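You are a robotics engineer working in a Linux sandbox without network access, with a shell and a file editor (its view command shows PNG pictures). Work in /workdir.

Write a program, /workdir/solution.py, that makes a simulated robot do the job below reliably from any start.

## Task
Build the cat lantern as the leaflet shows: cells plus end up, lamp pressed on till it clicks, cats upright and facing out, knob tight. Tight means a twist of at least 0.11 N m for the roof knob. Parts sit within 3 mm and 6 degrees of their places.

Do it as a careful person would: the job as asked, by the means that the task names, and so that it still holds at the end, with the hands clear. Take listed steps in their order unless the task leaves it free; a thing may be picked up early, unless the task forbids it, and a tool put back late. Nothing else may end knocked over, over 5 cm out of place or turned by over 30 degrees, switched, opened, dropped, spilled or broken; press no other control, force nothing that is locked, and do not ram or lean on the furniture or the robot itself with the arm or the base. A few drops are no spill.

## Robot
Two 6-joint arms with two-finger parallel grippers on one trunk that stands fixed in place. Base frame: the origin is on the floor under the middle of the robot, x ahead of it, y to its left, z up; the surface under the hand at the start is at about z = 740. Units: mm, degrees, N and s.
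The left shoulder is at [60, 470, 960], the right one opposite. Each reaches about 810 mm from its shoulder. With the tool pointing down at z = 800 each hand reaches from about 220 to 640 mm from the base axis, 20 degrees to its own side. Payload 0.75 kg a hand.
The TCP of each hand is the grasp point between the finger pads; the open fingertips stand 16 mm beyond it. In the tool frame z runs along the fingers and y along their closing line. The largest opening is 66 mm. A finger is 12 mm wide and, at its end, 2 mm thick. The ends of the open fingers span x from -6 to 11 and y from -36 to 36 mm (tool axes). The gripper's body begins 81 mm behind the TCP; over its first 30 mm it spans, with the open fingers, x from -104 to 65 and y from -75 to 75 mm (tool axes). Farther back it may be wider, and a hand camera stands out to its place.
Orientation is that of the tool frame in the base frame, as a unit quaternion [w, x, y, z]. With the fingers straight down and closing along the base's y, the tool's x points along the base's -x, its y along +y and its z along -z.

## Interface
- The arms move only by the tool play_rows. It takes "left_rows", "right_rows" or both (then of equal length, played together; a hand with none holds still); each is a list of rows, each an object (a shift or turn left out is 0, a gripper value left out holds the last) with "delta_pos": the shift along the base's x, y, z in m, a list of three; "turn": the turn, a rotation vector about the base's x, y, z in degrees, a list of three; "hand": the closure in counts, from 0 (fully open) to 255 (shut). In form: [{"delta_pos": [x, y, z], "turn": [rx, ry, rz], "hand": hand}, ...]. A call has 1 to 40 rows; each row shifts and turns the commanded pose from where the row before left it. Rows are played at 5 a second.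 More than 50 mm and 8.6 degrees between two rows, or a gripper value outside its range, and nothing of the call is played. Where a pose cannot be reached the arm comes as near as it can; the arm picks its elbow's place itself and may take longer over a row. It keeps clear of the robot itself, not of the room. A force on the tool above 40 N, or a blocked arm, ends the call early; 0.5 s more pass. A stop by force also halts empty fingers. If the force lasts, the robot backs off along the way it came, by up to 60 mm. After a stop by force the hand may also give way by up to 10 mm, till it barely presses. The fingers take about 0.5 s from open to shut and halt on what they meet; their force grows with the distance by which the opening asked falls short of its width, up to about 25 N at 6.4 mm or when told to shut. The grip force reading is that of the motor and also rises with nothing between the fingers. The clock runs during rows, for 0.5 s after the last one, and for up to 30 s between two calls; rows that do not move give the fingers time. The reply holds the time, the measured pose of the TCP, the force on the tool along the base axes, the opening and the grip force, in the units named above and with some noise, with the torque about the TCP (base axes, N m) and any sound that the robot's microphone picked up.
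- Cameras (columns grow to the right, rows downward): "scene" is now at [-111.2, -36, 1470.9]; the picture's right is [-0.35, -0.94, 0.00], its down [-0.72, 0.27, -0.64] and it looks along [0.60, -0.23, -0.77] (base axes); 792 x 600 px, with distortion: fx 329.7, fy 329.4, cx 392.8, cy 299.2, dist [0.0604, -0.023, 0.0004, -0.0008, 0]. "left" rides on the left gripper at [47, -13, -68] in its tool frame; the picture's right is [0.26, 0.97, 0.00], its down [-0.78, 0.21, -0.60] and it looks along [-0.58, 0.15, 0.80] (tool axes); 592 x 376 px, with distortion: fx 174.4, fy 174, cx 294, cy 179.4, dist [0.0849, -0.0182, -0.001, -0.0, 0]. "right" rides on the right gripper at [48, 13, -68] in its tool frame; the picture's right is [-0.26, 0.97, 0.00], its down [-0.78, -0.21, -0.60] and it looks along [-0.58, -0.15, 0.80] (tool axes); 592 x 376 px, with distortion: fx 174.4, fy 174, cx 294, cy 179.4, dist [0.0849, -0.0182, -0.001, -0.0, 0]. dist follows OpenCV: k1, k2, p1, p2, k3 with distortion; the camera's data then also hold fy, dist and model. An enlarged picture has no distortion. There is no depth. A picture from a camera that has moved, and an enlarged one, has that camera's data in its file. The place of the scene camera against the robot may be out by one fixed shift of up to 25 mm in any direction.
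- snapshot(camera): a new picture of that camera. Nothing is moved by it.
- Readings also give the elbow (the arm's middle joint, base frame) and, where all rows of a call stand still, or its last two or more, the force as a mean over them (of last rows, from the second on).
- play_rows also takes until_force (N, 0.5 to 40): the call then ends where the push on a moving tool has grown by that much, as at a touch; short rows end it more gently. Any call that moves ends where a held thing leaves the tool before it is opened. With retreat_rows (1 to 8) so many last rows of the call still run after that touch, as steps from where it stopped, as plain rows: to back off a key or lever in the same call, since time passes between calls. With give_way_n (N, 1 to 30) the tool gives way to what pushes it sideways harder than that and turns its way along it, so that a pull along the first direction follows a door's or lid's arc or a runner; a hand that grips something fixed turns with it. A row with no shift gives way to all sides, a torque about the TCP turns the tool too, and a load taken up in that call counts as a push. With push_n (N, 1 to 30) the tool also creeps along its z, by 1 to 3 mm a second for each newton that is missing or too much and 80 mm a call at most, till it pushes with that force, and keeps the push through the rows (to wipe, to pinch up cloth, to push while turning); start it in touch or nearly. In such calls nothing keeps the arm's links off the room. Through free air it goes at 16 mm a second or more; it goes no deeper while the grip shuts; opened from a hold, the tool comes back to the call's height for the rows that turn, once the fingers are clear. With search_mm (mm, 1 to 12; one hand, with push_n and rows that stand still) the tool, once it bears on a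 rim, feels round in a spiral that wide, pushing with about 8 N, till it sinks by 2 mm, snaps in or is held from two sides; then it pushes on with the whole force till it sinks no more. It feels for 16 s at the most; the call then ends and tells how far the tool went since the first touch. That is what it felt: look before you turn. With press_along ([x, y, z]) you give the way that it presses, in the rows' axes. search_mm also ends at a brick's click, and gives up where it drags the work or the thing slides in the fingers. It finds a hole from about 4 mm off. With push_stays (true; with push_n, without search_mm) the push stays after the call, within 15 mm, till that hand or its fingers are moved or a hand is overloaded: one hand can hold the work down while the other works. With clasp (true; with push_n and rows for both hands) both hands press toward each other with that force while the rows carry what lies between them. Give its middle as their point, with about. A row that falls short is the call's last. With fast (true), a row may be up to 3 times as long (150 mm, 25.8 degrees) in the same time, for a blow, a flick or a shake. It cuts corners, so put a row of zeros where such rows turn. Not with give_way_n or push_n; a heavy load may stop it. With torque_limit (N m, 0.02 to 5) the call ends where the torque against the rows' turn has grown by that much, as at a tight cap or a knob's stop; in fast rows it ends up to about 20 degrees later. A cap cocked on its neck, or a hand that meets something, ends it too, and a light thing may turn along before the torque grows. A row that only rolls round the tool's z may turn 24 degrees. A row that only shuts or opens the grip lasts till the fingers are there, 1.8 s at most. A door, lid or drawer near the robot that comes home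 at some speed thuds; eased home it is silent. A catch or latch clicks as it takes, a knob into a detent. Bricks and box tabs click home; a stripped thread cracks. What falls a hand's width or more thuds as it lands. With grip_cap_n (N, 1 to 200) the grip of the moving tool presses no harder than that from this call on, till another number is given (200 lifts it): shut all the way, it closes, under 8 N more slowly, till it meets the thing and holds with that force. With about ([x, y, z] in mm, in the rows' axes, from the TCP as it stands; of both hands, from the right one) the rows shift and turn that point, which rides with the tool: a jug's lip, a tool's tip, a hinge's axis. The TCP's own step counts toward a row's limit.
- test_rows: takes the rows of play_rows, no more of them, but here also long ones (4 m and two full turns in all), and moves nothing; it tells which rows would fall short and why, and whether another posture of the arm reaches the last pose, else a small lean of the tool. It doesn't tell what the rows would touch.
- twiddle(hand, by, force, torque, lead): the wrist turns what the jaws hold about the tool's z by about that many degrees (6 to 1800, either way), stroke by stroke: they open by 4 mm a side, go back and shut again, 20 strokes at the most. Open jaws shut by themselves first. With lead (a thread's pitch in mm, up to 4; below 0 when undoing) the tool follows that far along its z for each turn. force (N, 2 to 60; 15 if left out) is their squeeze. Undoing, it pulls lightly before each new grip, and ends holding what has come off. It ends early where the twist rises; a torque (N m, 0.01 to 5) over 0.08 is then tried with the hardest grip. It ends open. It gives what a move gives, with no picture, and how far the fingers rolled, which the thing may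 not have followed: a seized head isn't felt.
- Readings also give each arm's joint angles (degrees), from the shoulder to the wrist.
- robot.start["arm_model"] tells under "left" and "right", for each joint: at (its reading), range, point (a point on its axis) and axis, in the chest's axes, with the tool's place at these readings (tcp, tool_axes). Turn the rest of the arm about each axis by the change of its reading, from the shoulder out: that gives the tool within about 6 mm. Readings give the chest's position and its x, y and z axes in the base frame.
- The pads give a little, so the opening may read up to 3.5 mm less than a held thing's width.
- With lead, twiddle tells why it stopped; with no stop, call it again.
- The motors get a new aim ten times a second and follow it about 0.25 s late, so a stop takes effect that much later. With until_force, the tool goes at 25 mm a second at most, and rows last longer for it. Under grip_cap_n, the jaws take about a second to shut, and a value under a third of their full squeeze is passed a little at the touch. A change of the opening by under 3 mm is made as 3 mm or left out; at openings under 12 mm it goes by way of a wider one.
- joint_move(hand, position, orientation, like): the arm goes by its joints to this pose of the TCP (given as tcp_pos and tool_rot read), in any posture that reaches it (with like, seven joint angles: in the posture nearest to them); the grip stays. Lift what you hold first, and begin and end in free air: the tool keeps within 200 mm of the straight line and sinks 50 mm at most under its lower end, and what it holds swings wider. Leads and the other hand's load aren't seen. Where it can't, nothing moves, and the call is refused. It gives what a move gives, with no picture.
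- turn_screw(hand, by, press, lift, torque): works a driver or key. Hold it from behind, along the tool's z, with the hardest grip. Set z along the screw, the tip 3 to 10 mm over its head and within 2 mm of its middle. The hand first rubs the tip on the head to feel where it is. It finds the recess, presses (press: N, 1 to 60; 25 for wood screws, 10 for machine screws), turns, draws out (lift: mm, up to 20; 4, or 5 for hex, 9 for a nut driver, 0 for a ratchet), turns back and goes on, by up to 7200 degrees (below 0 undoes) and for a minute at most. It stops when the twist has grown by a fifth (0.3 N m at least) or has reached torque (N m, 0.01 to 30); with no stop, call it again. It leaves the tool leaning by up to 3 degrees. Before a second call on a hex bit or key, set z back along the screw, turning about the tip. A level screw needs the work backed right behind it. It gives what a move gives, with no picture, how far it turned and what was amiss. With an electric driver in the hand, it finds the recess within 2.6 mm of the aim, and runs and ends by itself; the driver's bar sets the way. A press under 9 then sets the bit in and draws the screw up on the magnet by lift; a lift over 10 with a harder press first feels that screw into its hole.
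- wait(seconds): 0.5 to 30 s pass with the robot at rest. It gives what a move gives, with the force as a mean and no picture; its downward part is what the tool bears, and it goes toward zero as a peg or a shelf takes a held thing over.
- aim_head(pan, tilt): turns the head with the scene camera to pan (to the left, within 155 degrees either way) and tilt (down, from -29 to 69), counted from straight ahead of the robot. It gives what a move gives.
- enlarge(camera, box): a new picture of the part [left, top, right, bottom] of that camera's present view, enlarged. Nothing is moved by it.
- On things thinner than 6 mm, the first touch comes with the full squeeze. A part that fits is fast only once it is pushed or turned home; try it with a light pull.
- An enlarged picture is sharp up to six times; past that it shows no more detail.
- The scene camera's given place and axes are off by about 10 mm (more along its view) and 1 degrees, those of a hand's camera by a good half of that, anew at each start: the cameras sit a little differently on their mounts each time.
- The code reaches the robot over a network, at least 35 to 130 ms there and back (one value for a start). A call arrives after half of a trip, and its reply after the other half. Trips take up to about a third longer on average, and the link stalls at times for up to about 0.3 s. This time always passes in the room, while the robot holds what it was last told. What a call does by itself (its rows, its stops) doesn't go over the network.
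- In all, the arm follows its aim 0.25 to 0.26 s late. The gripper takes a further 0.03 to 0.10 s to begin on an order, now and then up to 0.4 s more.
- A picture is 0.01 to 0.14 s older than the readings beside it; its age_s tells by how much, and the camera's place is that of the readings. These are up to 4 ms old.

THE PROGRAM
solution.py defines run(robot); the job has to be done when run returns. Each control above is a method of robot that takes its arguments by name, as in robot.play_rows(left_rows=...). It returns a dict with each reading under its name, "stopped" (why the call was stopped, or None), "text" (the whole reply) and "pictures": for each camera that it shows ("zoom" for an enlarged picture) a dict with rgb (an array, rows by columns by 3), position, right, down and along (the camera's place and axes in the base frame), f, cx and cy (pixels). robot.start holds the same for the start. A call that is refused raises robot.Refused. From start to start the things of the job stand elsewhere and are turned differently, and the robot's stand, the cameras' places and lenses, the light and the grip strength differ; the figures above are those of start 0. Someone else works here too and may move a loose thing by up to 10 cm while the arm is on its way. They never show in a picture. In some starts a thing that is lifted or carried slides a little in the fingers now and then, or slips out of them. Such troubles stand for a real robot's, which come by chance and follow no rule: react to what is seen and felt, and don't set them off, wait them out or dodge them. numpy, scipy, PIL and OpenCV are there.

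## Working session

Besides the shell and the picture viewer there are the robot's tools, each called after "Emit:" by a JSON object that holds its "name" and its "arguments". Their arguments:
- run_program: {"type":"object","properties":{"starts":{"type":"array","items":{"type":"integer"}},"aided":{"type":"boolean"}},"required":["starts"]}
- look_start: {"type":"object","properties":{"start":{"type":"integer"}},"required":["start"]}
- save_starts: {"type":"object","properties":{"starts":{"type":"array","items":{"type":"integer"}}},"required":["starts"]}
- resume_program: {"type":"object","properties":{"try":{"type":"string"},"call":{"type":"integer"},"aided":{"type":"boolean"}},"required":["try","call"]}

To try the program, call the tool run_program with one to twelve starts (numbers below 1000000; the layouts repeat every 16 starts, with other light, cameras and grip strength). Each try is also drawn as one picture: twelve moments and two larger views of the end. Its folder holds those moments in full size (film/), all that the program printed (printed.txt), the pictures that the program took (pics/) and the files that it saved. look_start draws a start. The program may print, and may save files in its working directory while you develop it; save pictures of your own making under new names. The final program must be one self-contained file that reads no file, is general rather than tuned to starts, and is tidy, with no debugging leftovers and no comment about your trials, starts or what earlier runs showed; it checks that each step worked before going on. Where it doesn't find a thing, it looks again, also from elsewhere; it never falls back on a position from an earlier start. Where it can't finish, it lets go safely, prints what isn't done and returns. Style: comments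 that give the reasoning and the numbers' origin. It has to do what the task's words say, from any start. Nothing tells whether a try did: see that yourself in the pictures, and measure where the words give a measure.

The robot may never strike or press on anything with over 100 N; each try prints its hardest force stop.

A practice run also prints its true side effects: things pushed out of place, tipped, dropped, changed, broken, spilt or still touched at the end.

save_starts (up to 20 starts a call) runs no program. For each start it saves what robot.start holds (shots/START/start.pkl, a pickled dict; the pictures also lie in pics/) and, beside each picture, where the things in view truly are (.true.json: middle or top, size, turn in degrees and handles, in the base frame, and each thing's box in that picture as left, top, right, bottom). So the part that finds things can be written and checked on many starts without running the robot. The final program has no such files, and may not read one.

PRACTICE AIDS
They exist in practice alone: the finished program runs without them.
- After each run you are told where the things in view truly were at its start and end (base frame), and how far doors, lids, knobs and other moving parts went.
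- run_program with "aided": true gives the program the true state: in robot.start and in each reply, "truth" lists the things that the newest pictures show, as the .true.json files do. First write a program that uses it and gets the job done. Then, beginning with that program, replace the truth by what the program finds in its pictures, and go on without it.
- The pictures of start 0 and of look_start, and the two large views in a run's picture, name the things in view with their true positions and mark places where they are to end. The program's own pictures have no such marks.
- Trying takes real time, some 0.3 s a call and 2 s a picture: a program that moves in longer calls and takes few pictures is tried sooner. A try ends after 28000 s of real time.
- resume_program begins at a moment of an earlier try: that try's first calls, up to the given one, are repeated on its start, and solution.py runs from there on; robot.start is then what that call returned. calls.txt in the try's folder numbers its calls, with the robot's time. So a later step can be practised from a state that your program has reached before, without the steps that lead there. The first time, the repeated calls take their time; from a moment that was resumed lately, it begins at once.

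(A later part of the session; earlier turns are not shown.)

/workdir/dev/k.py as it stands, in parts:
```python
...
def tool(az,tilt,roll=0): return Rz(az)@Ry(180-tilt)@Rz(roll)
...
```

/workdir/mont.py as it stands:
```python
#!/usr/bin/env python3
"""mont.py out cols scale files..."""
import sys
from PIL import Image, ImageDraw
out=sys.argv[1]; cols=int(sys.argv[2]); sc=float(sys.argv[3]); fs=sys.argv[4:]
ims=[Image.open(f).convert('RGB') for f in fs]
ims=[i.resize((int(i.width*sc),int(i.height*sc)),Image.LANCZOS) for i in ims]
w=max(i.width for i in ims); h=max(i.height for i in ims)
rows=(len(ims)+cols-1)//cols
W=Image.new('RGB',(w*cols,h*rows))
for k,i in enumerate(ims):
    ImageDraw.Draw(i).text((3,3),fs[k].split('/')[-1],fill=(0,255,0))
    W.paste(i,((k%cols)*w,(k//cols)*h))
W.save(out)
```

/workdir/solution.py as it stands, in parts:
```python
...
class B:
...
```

View /workdir/pics/a.png

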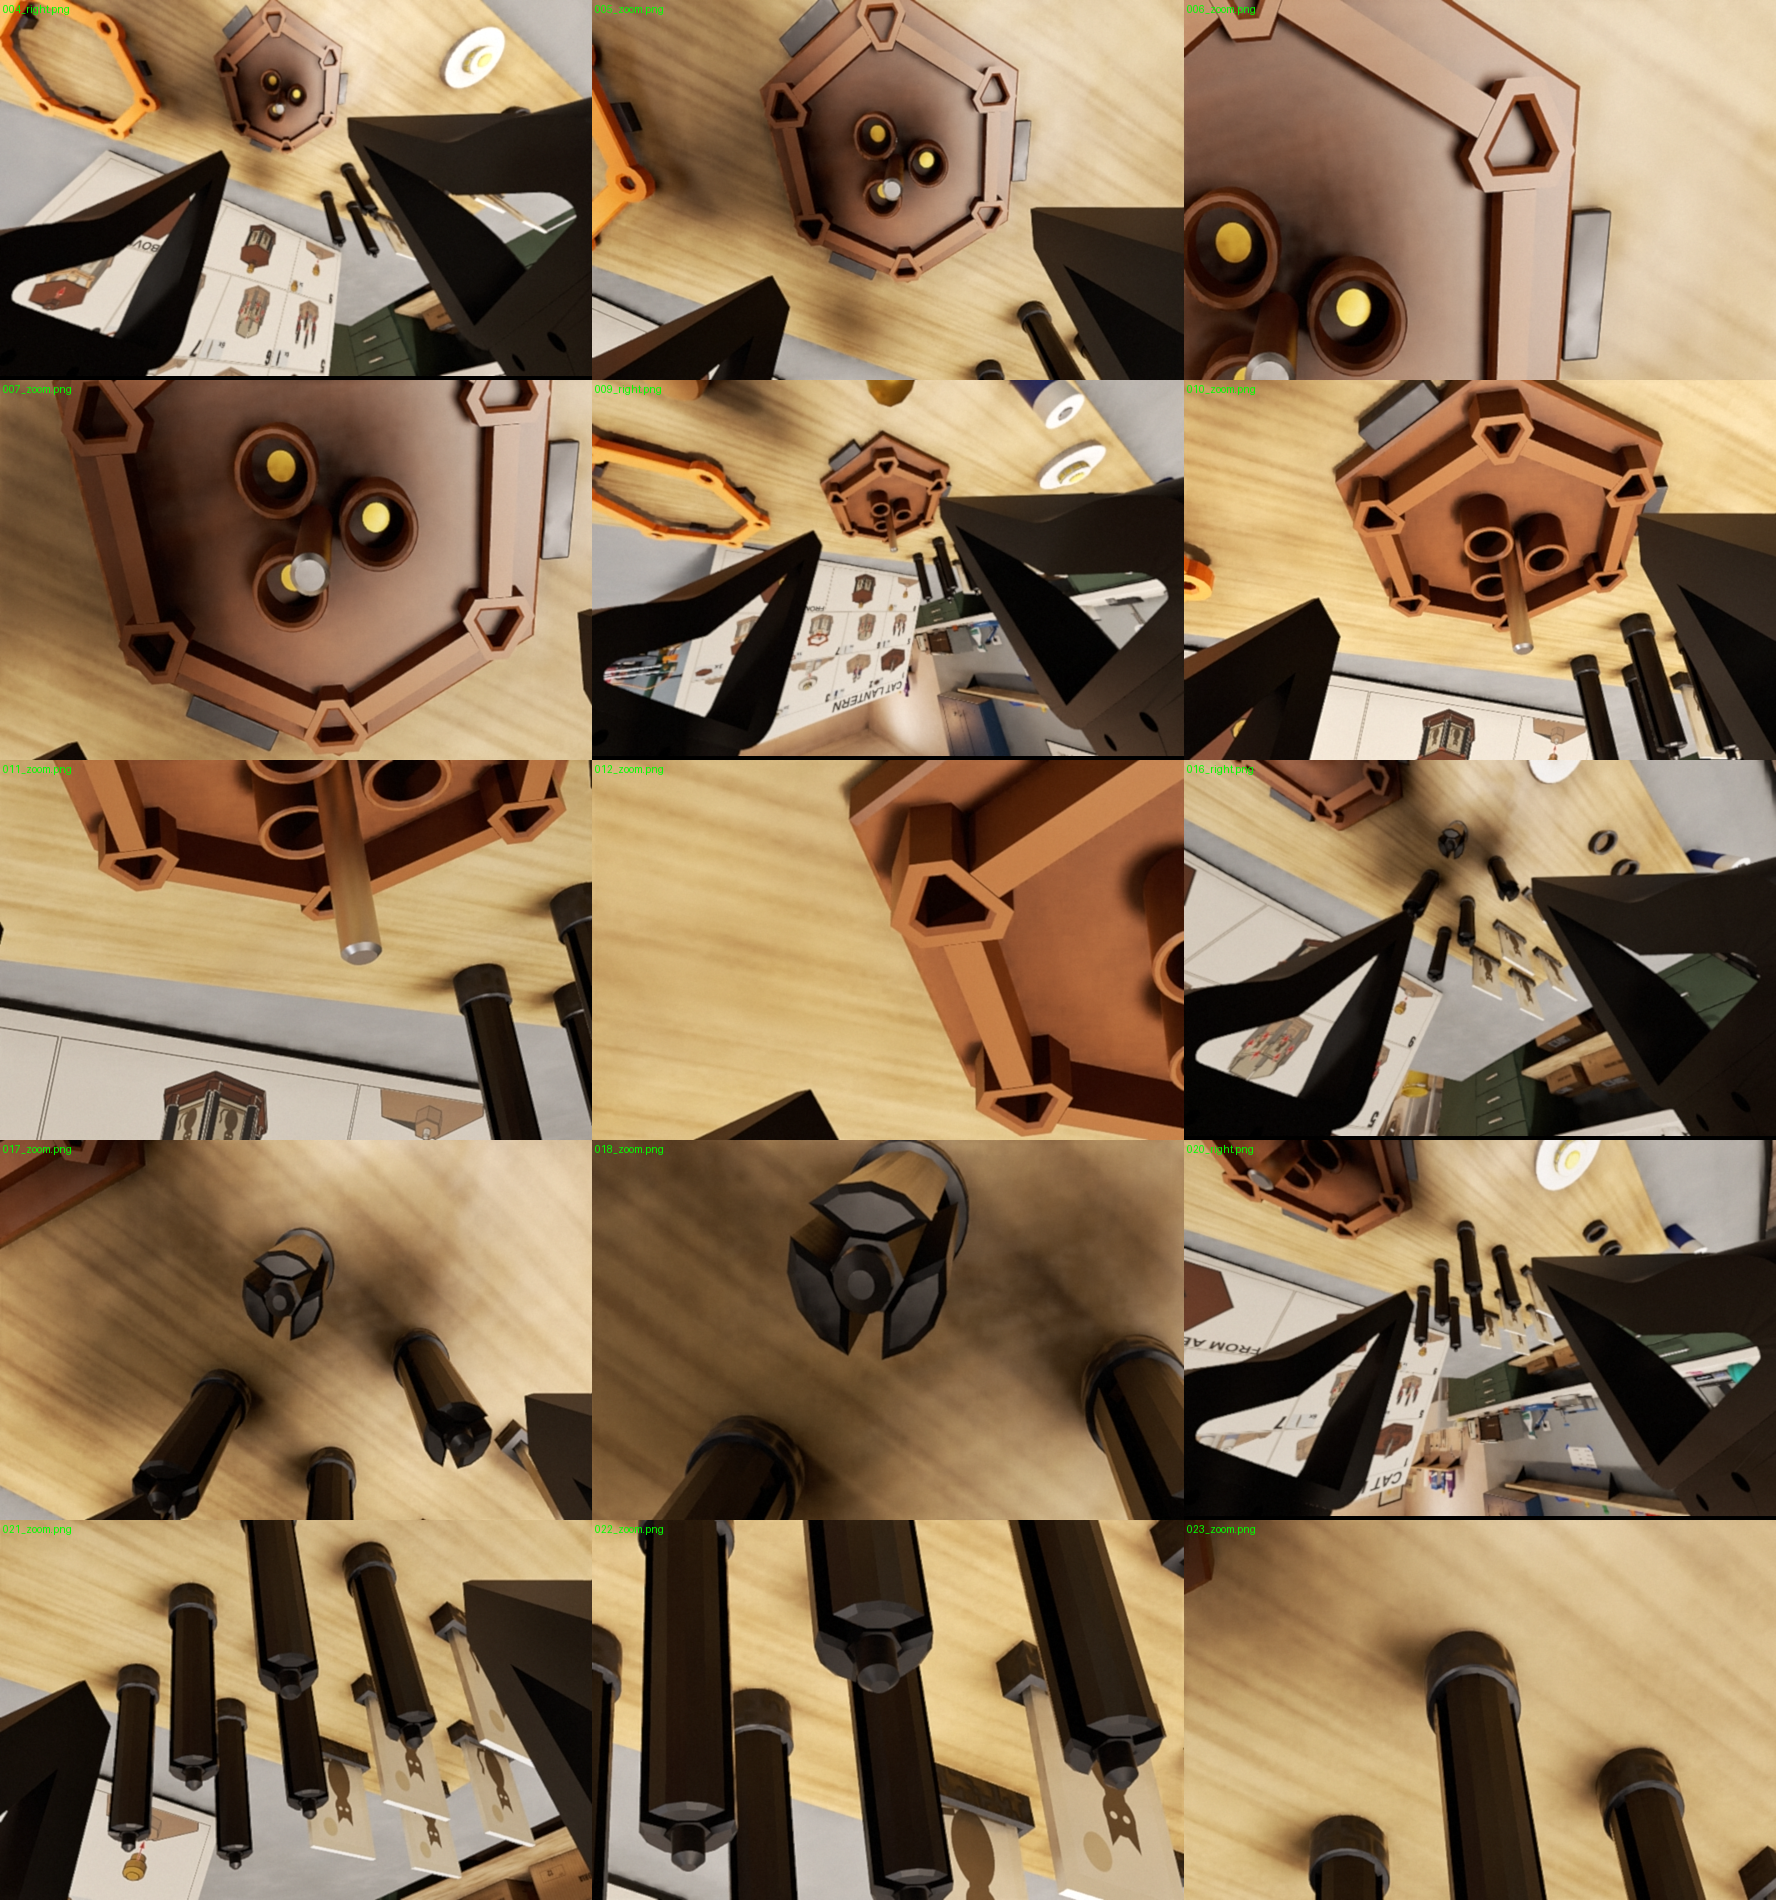

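```bash
cd /workdir
cd runs/004_start5/pics; python3 /workdir/mont.py /workdir/pics/a.png 3 1 028_zoom.png 029_zoom.png 033_zoom.png 034_zoom.png 039_zoom.png 043_zoom.png 044_zoom.png 049_zoom.png 050_zoom.png; python3 /workdir/mont.py /workdir/pics/b.png 2 0.9 055_zoom.png 062_zoom.png 063_zoom.png 064_zoom.png
```

```text
(no output)
```

View /workdir/pics/a.png

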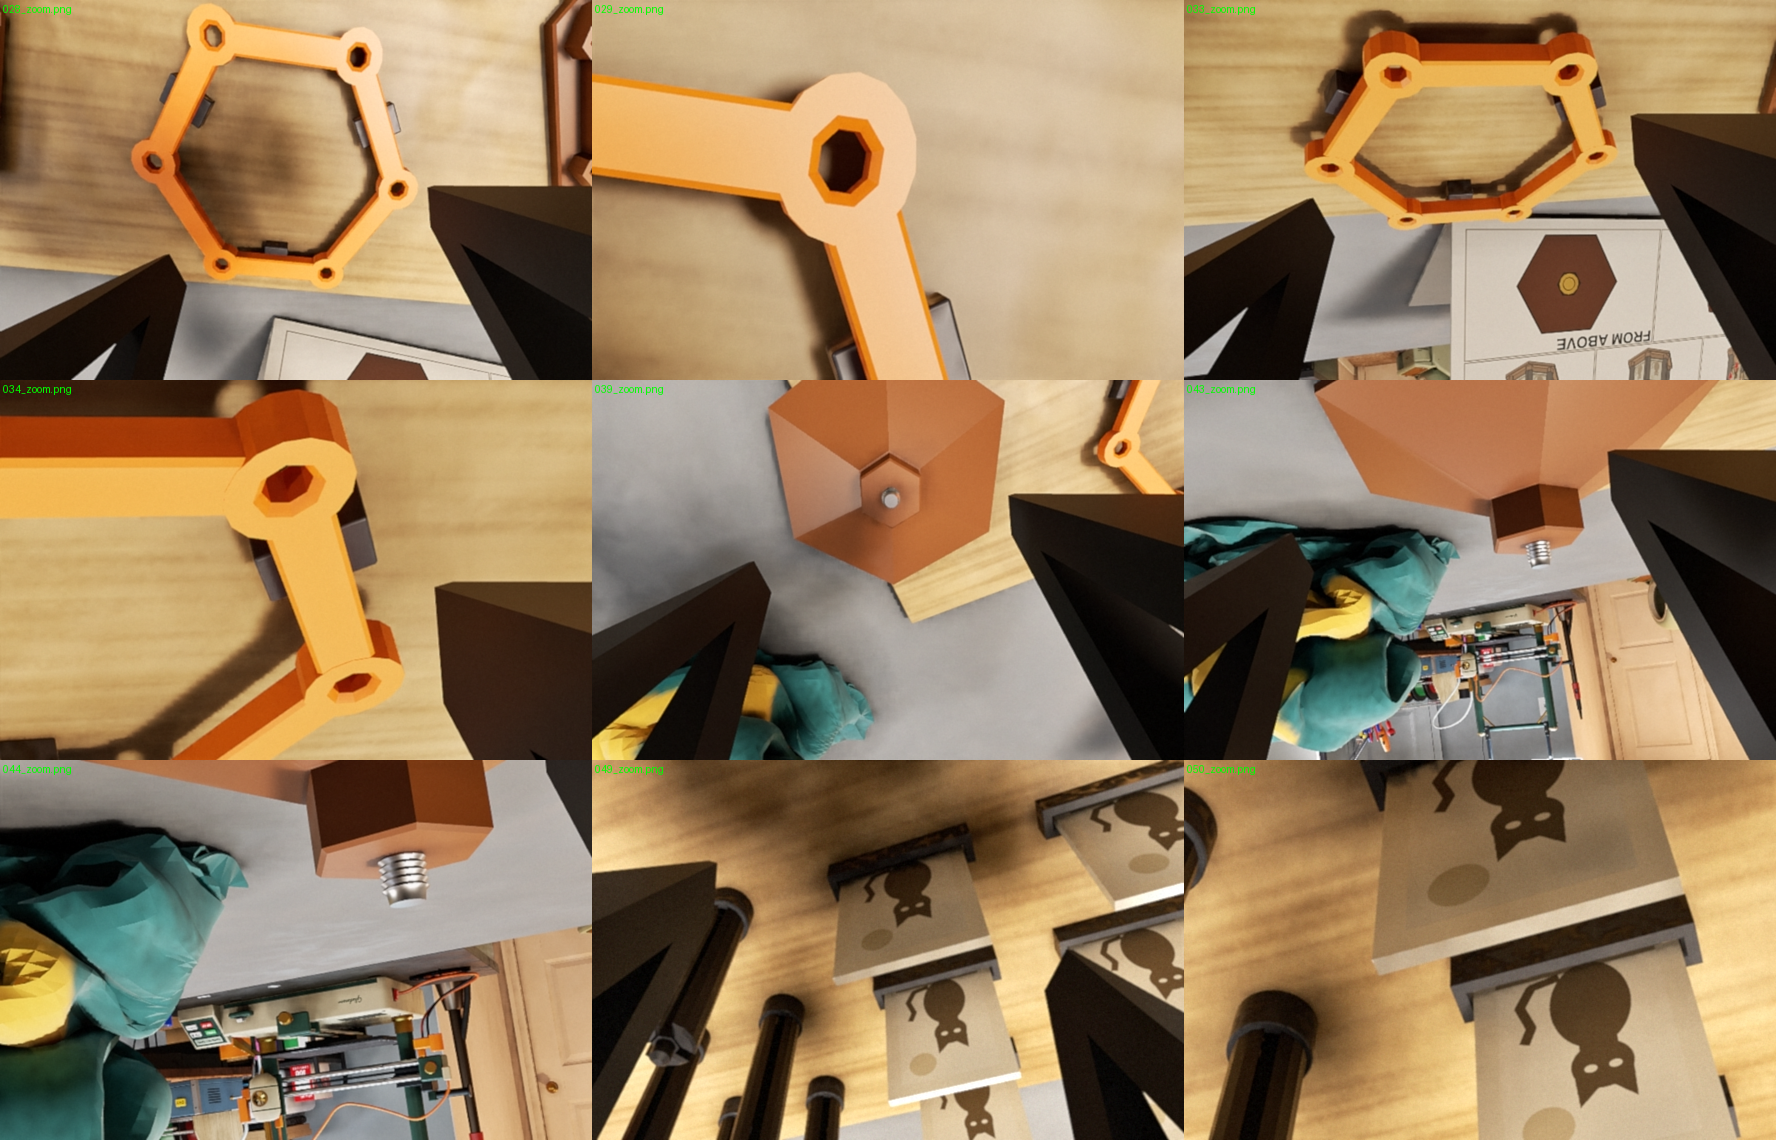

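View /workdir/pics/b.png

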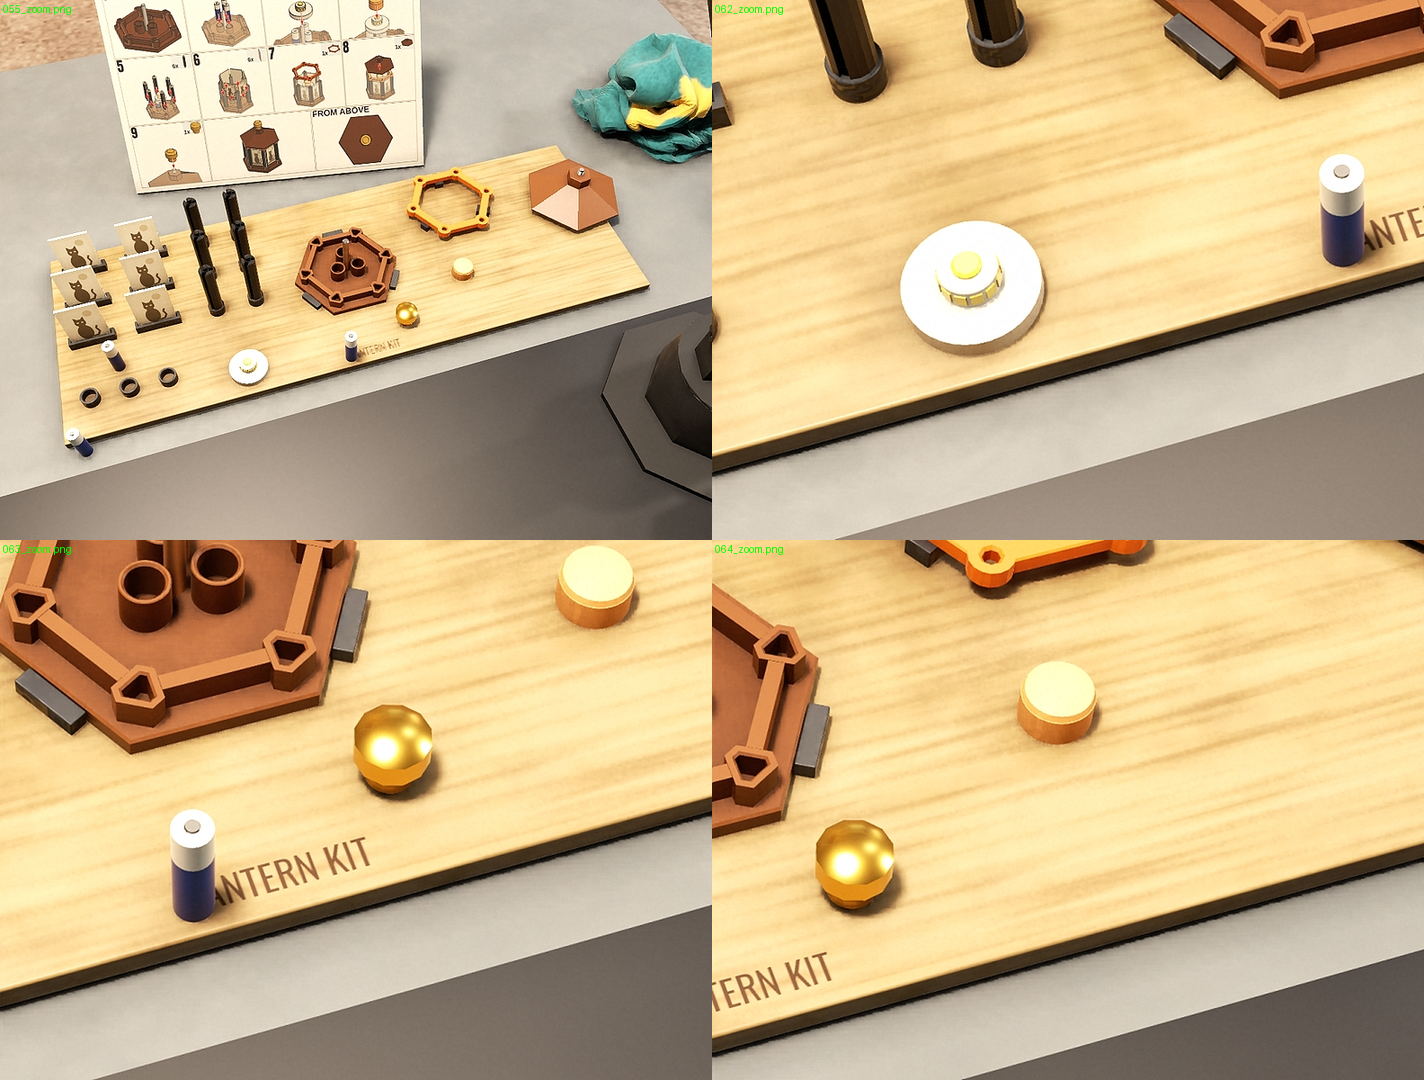

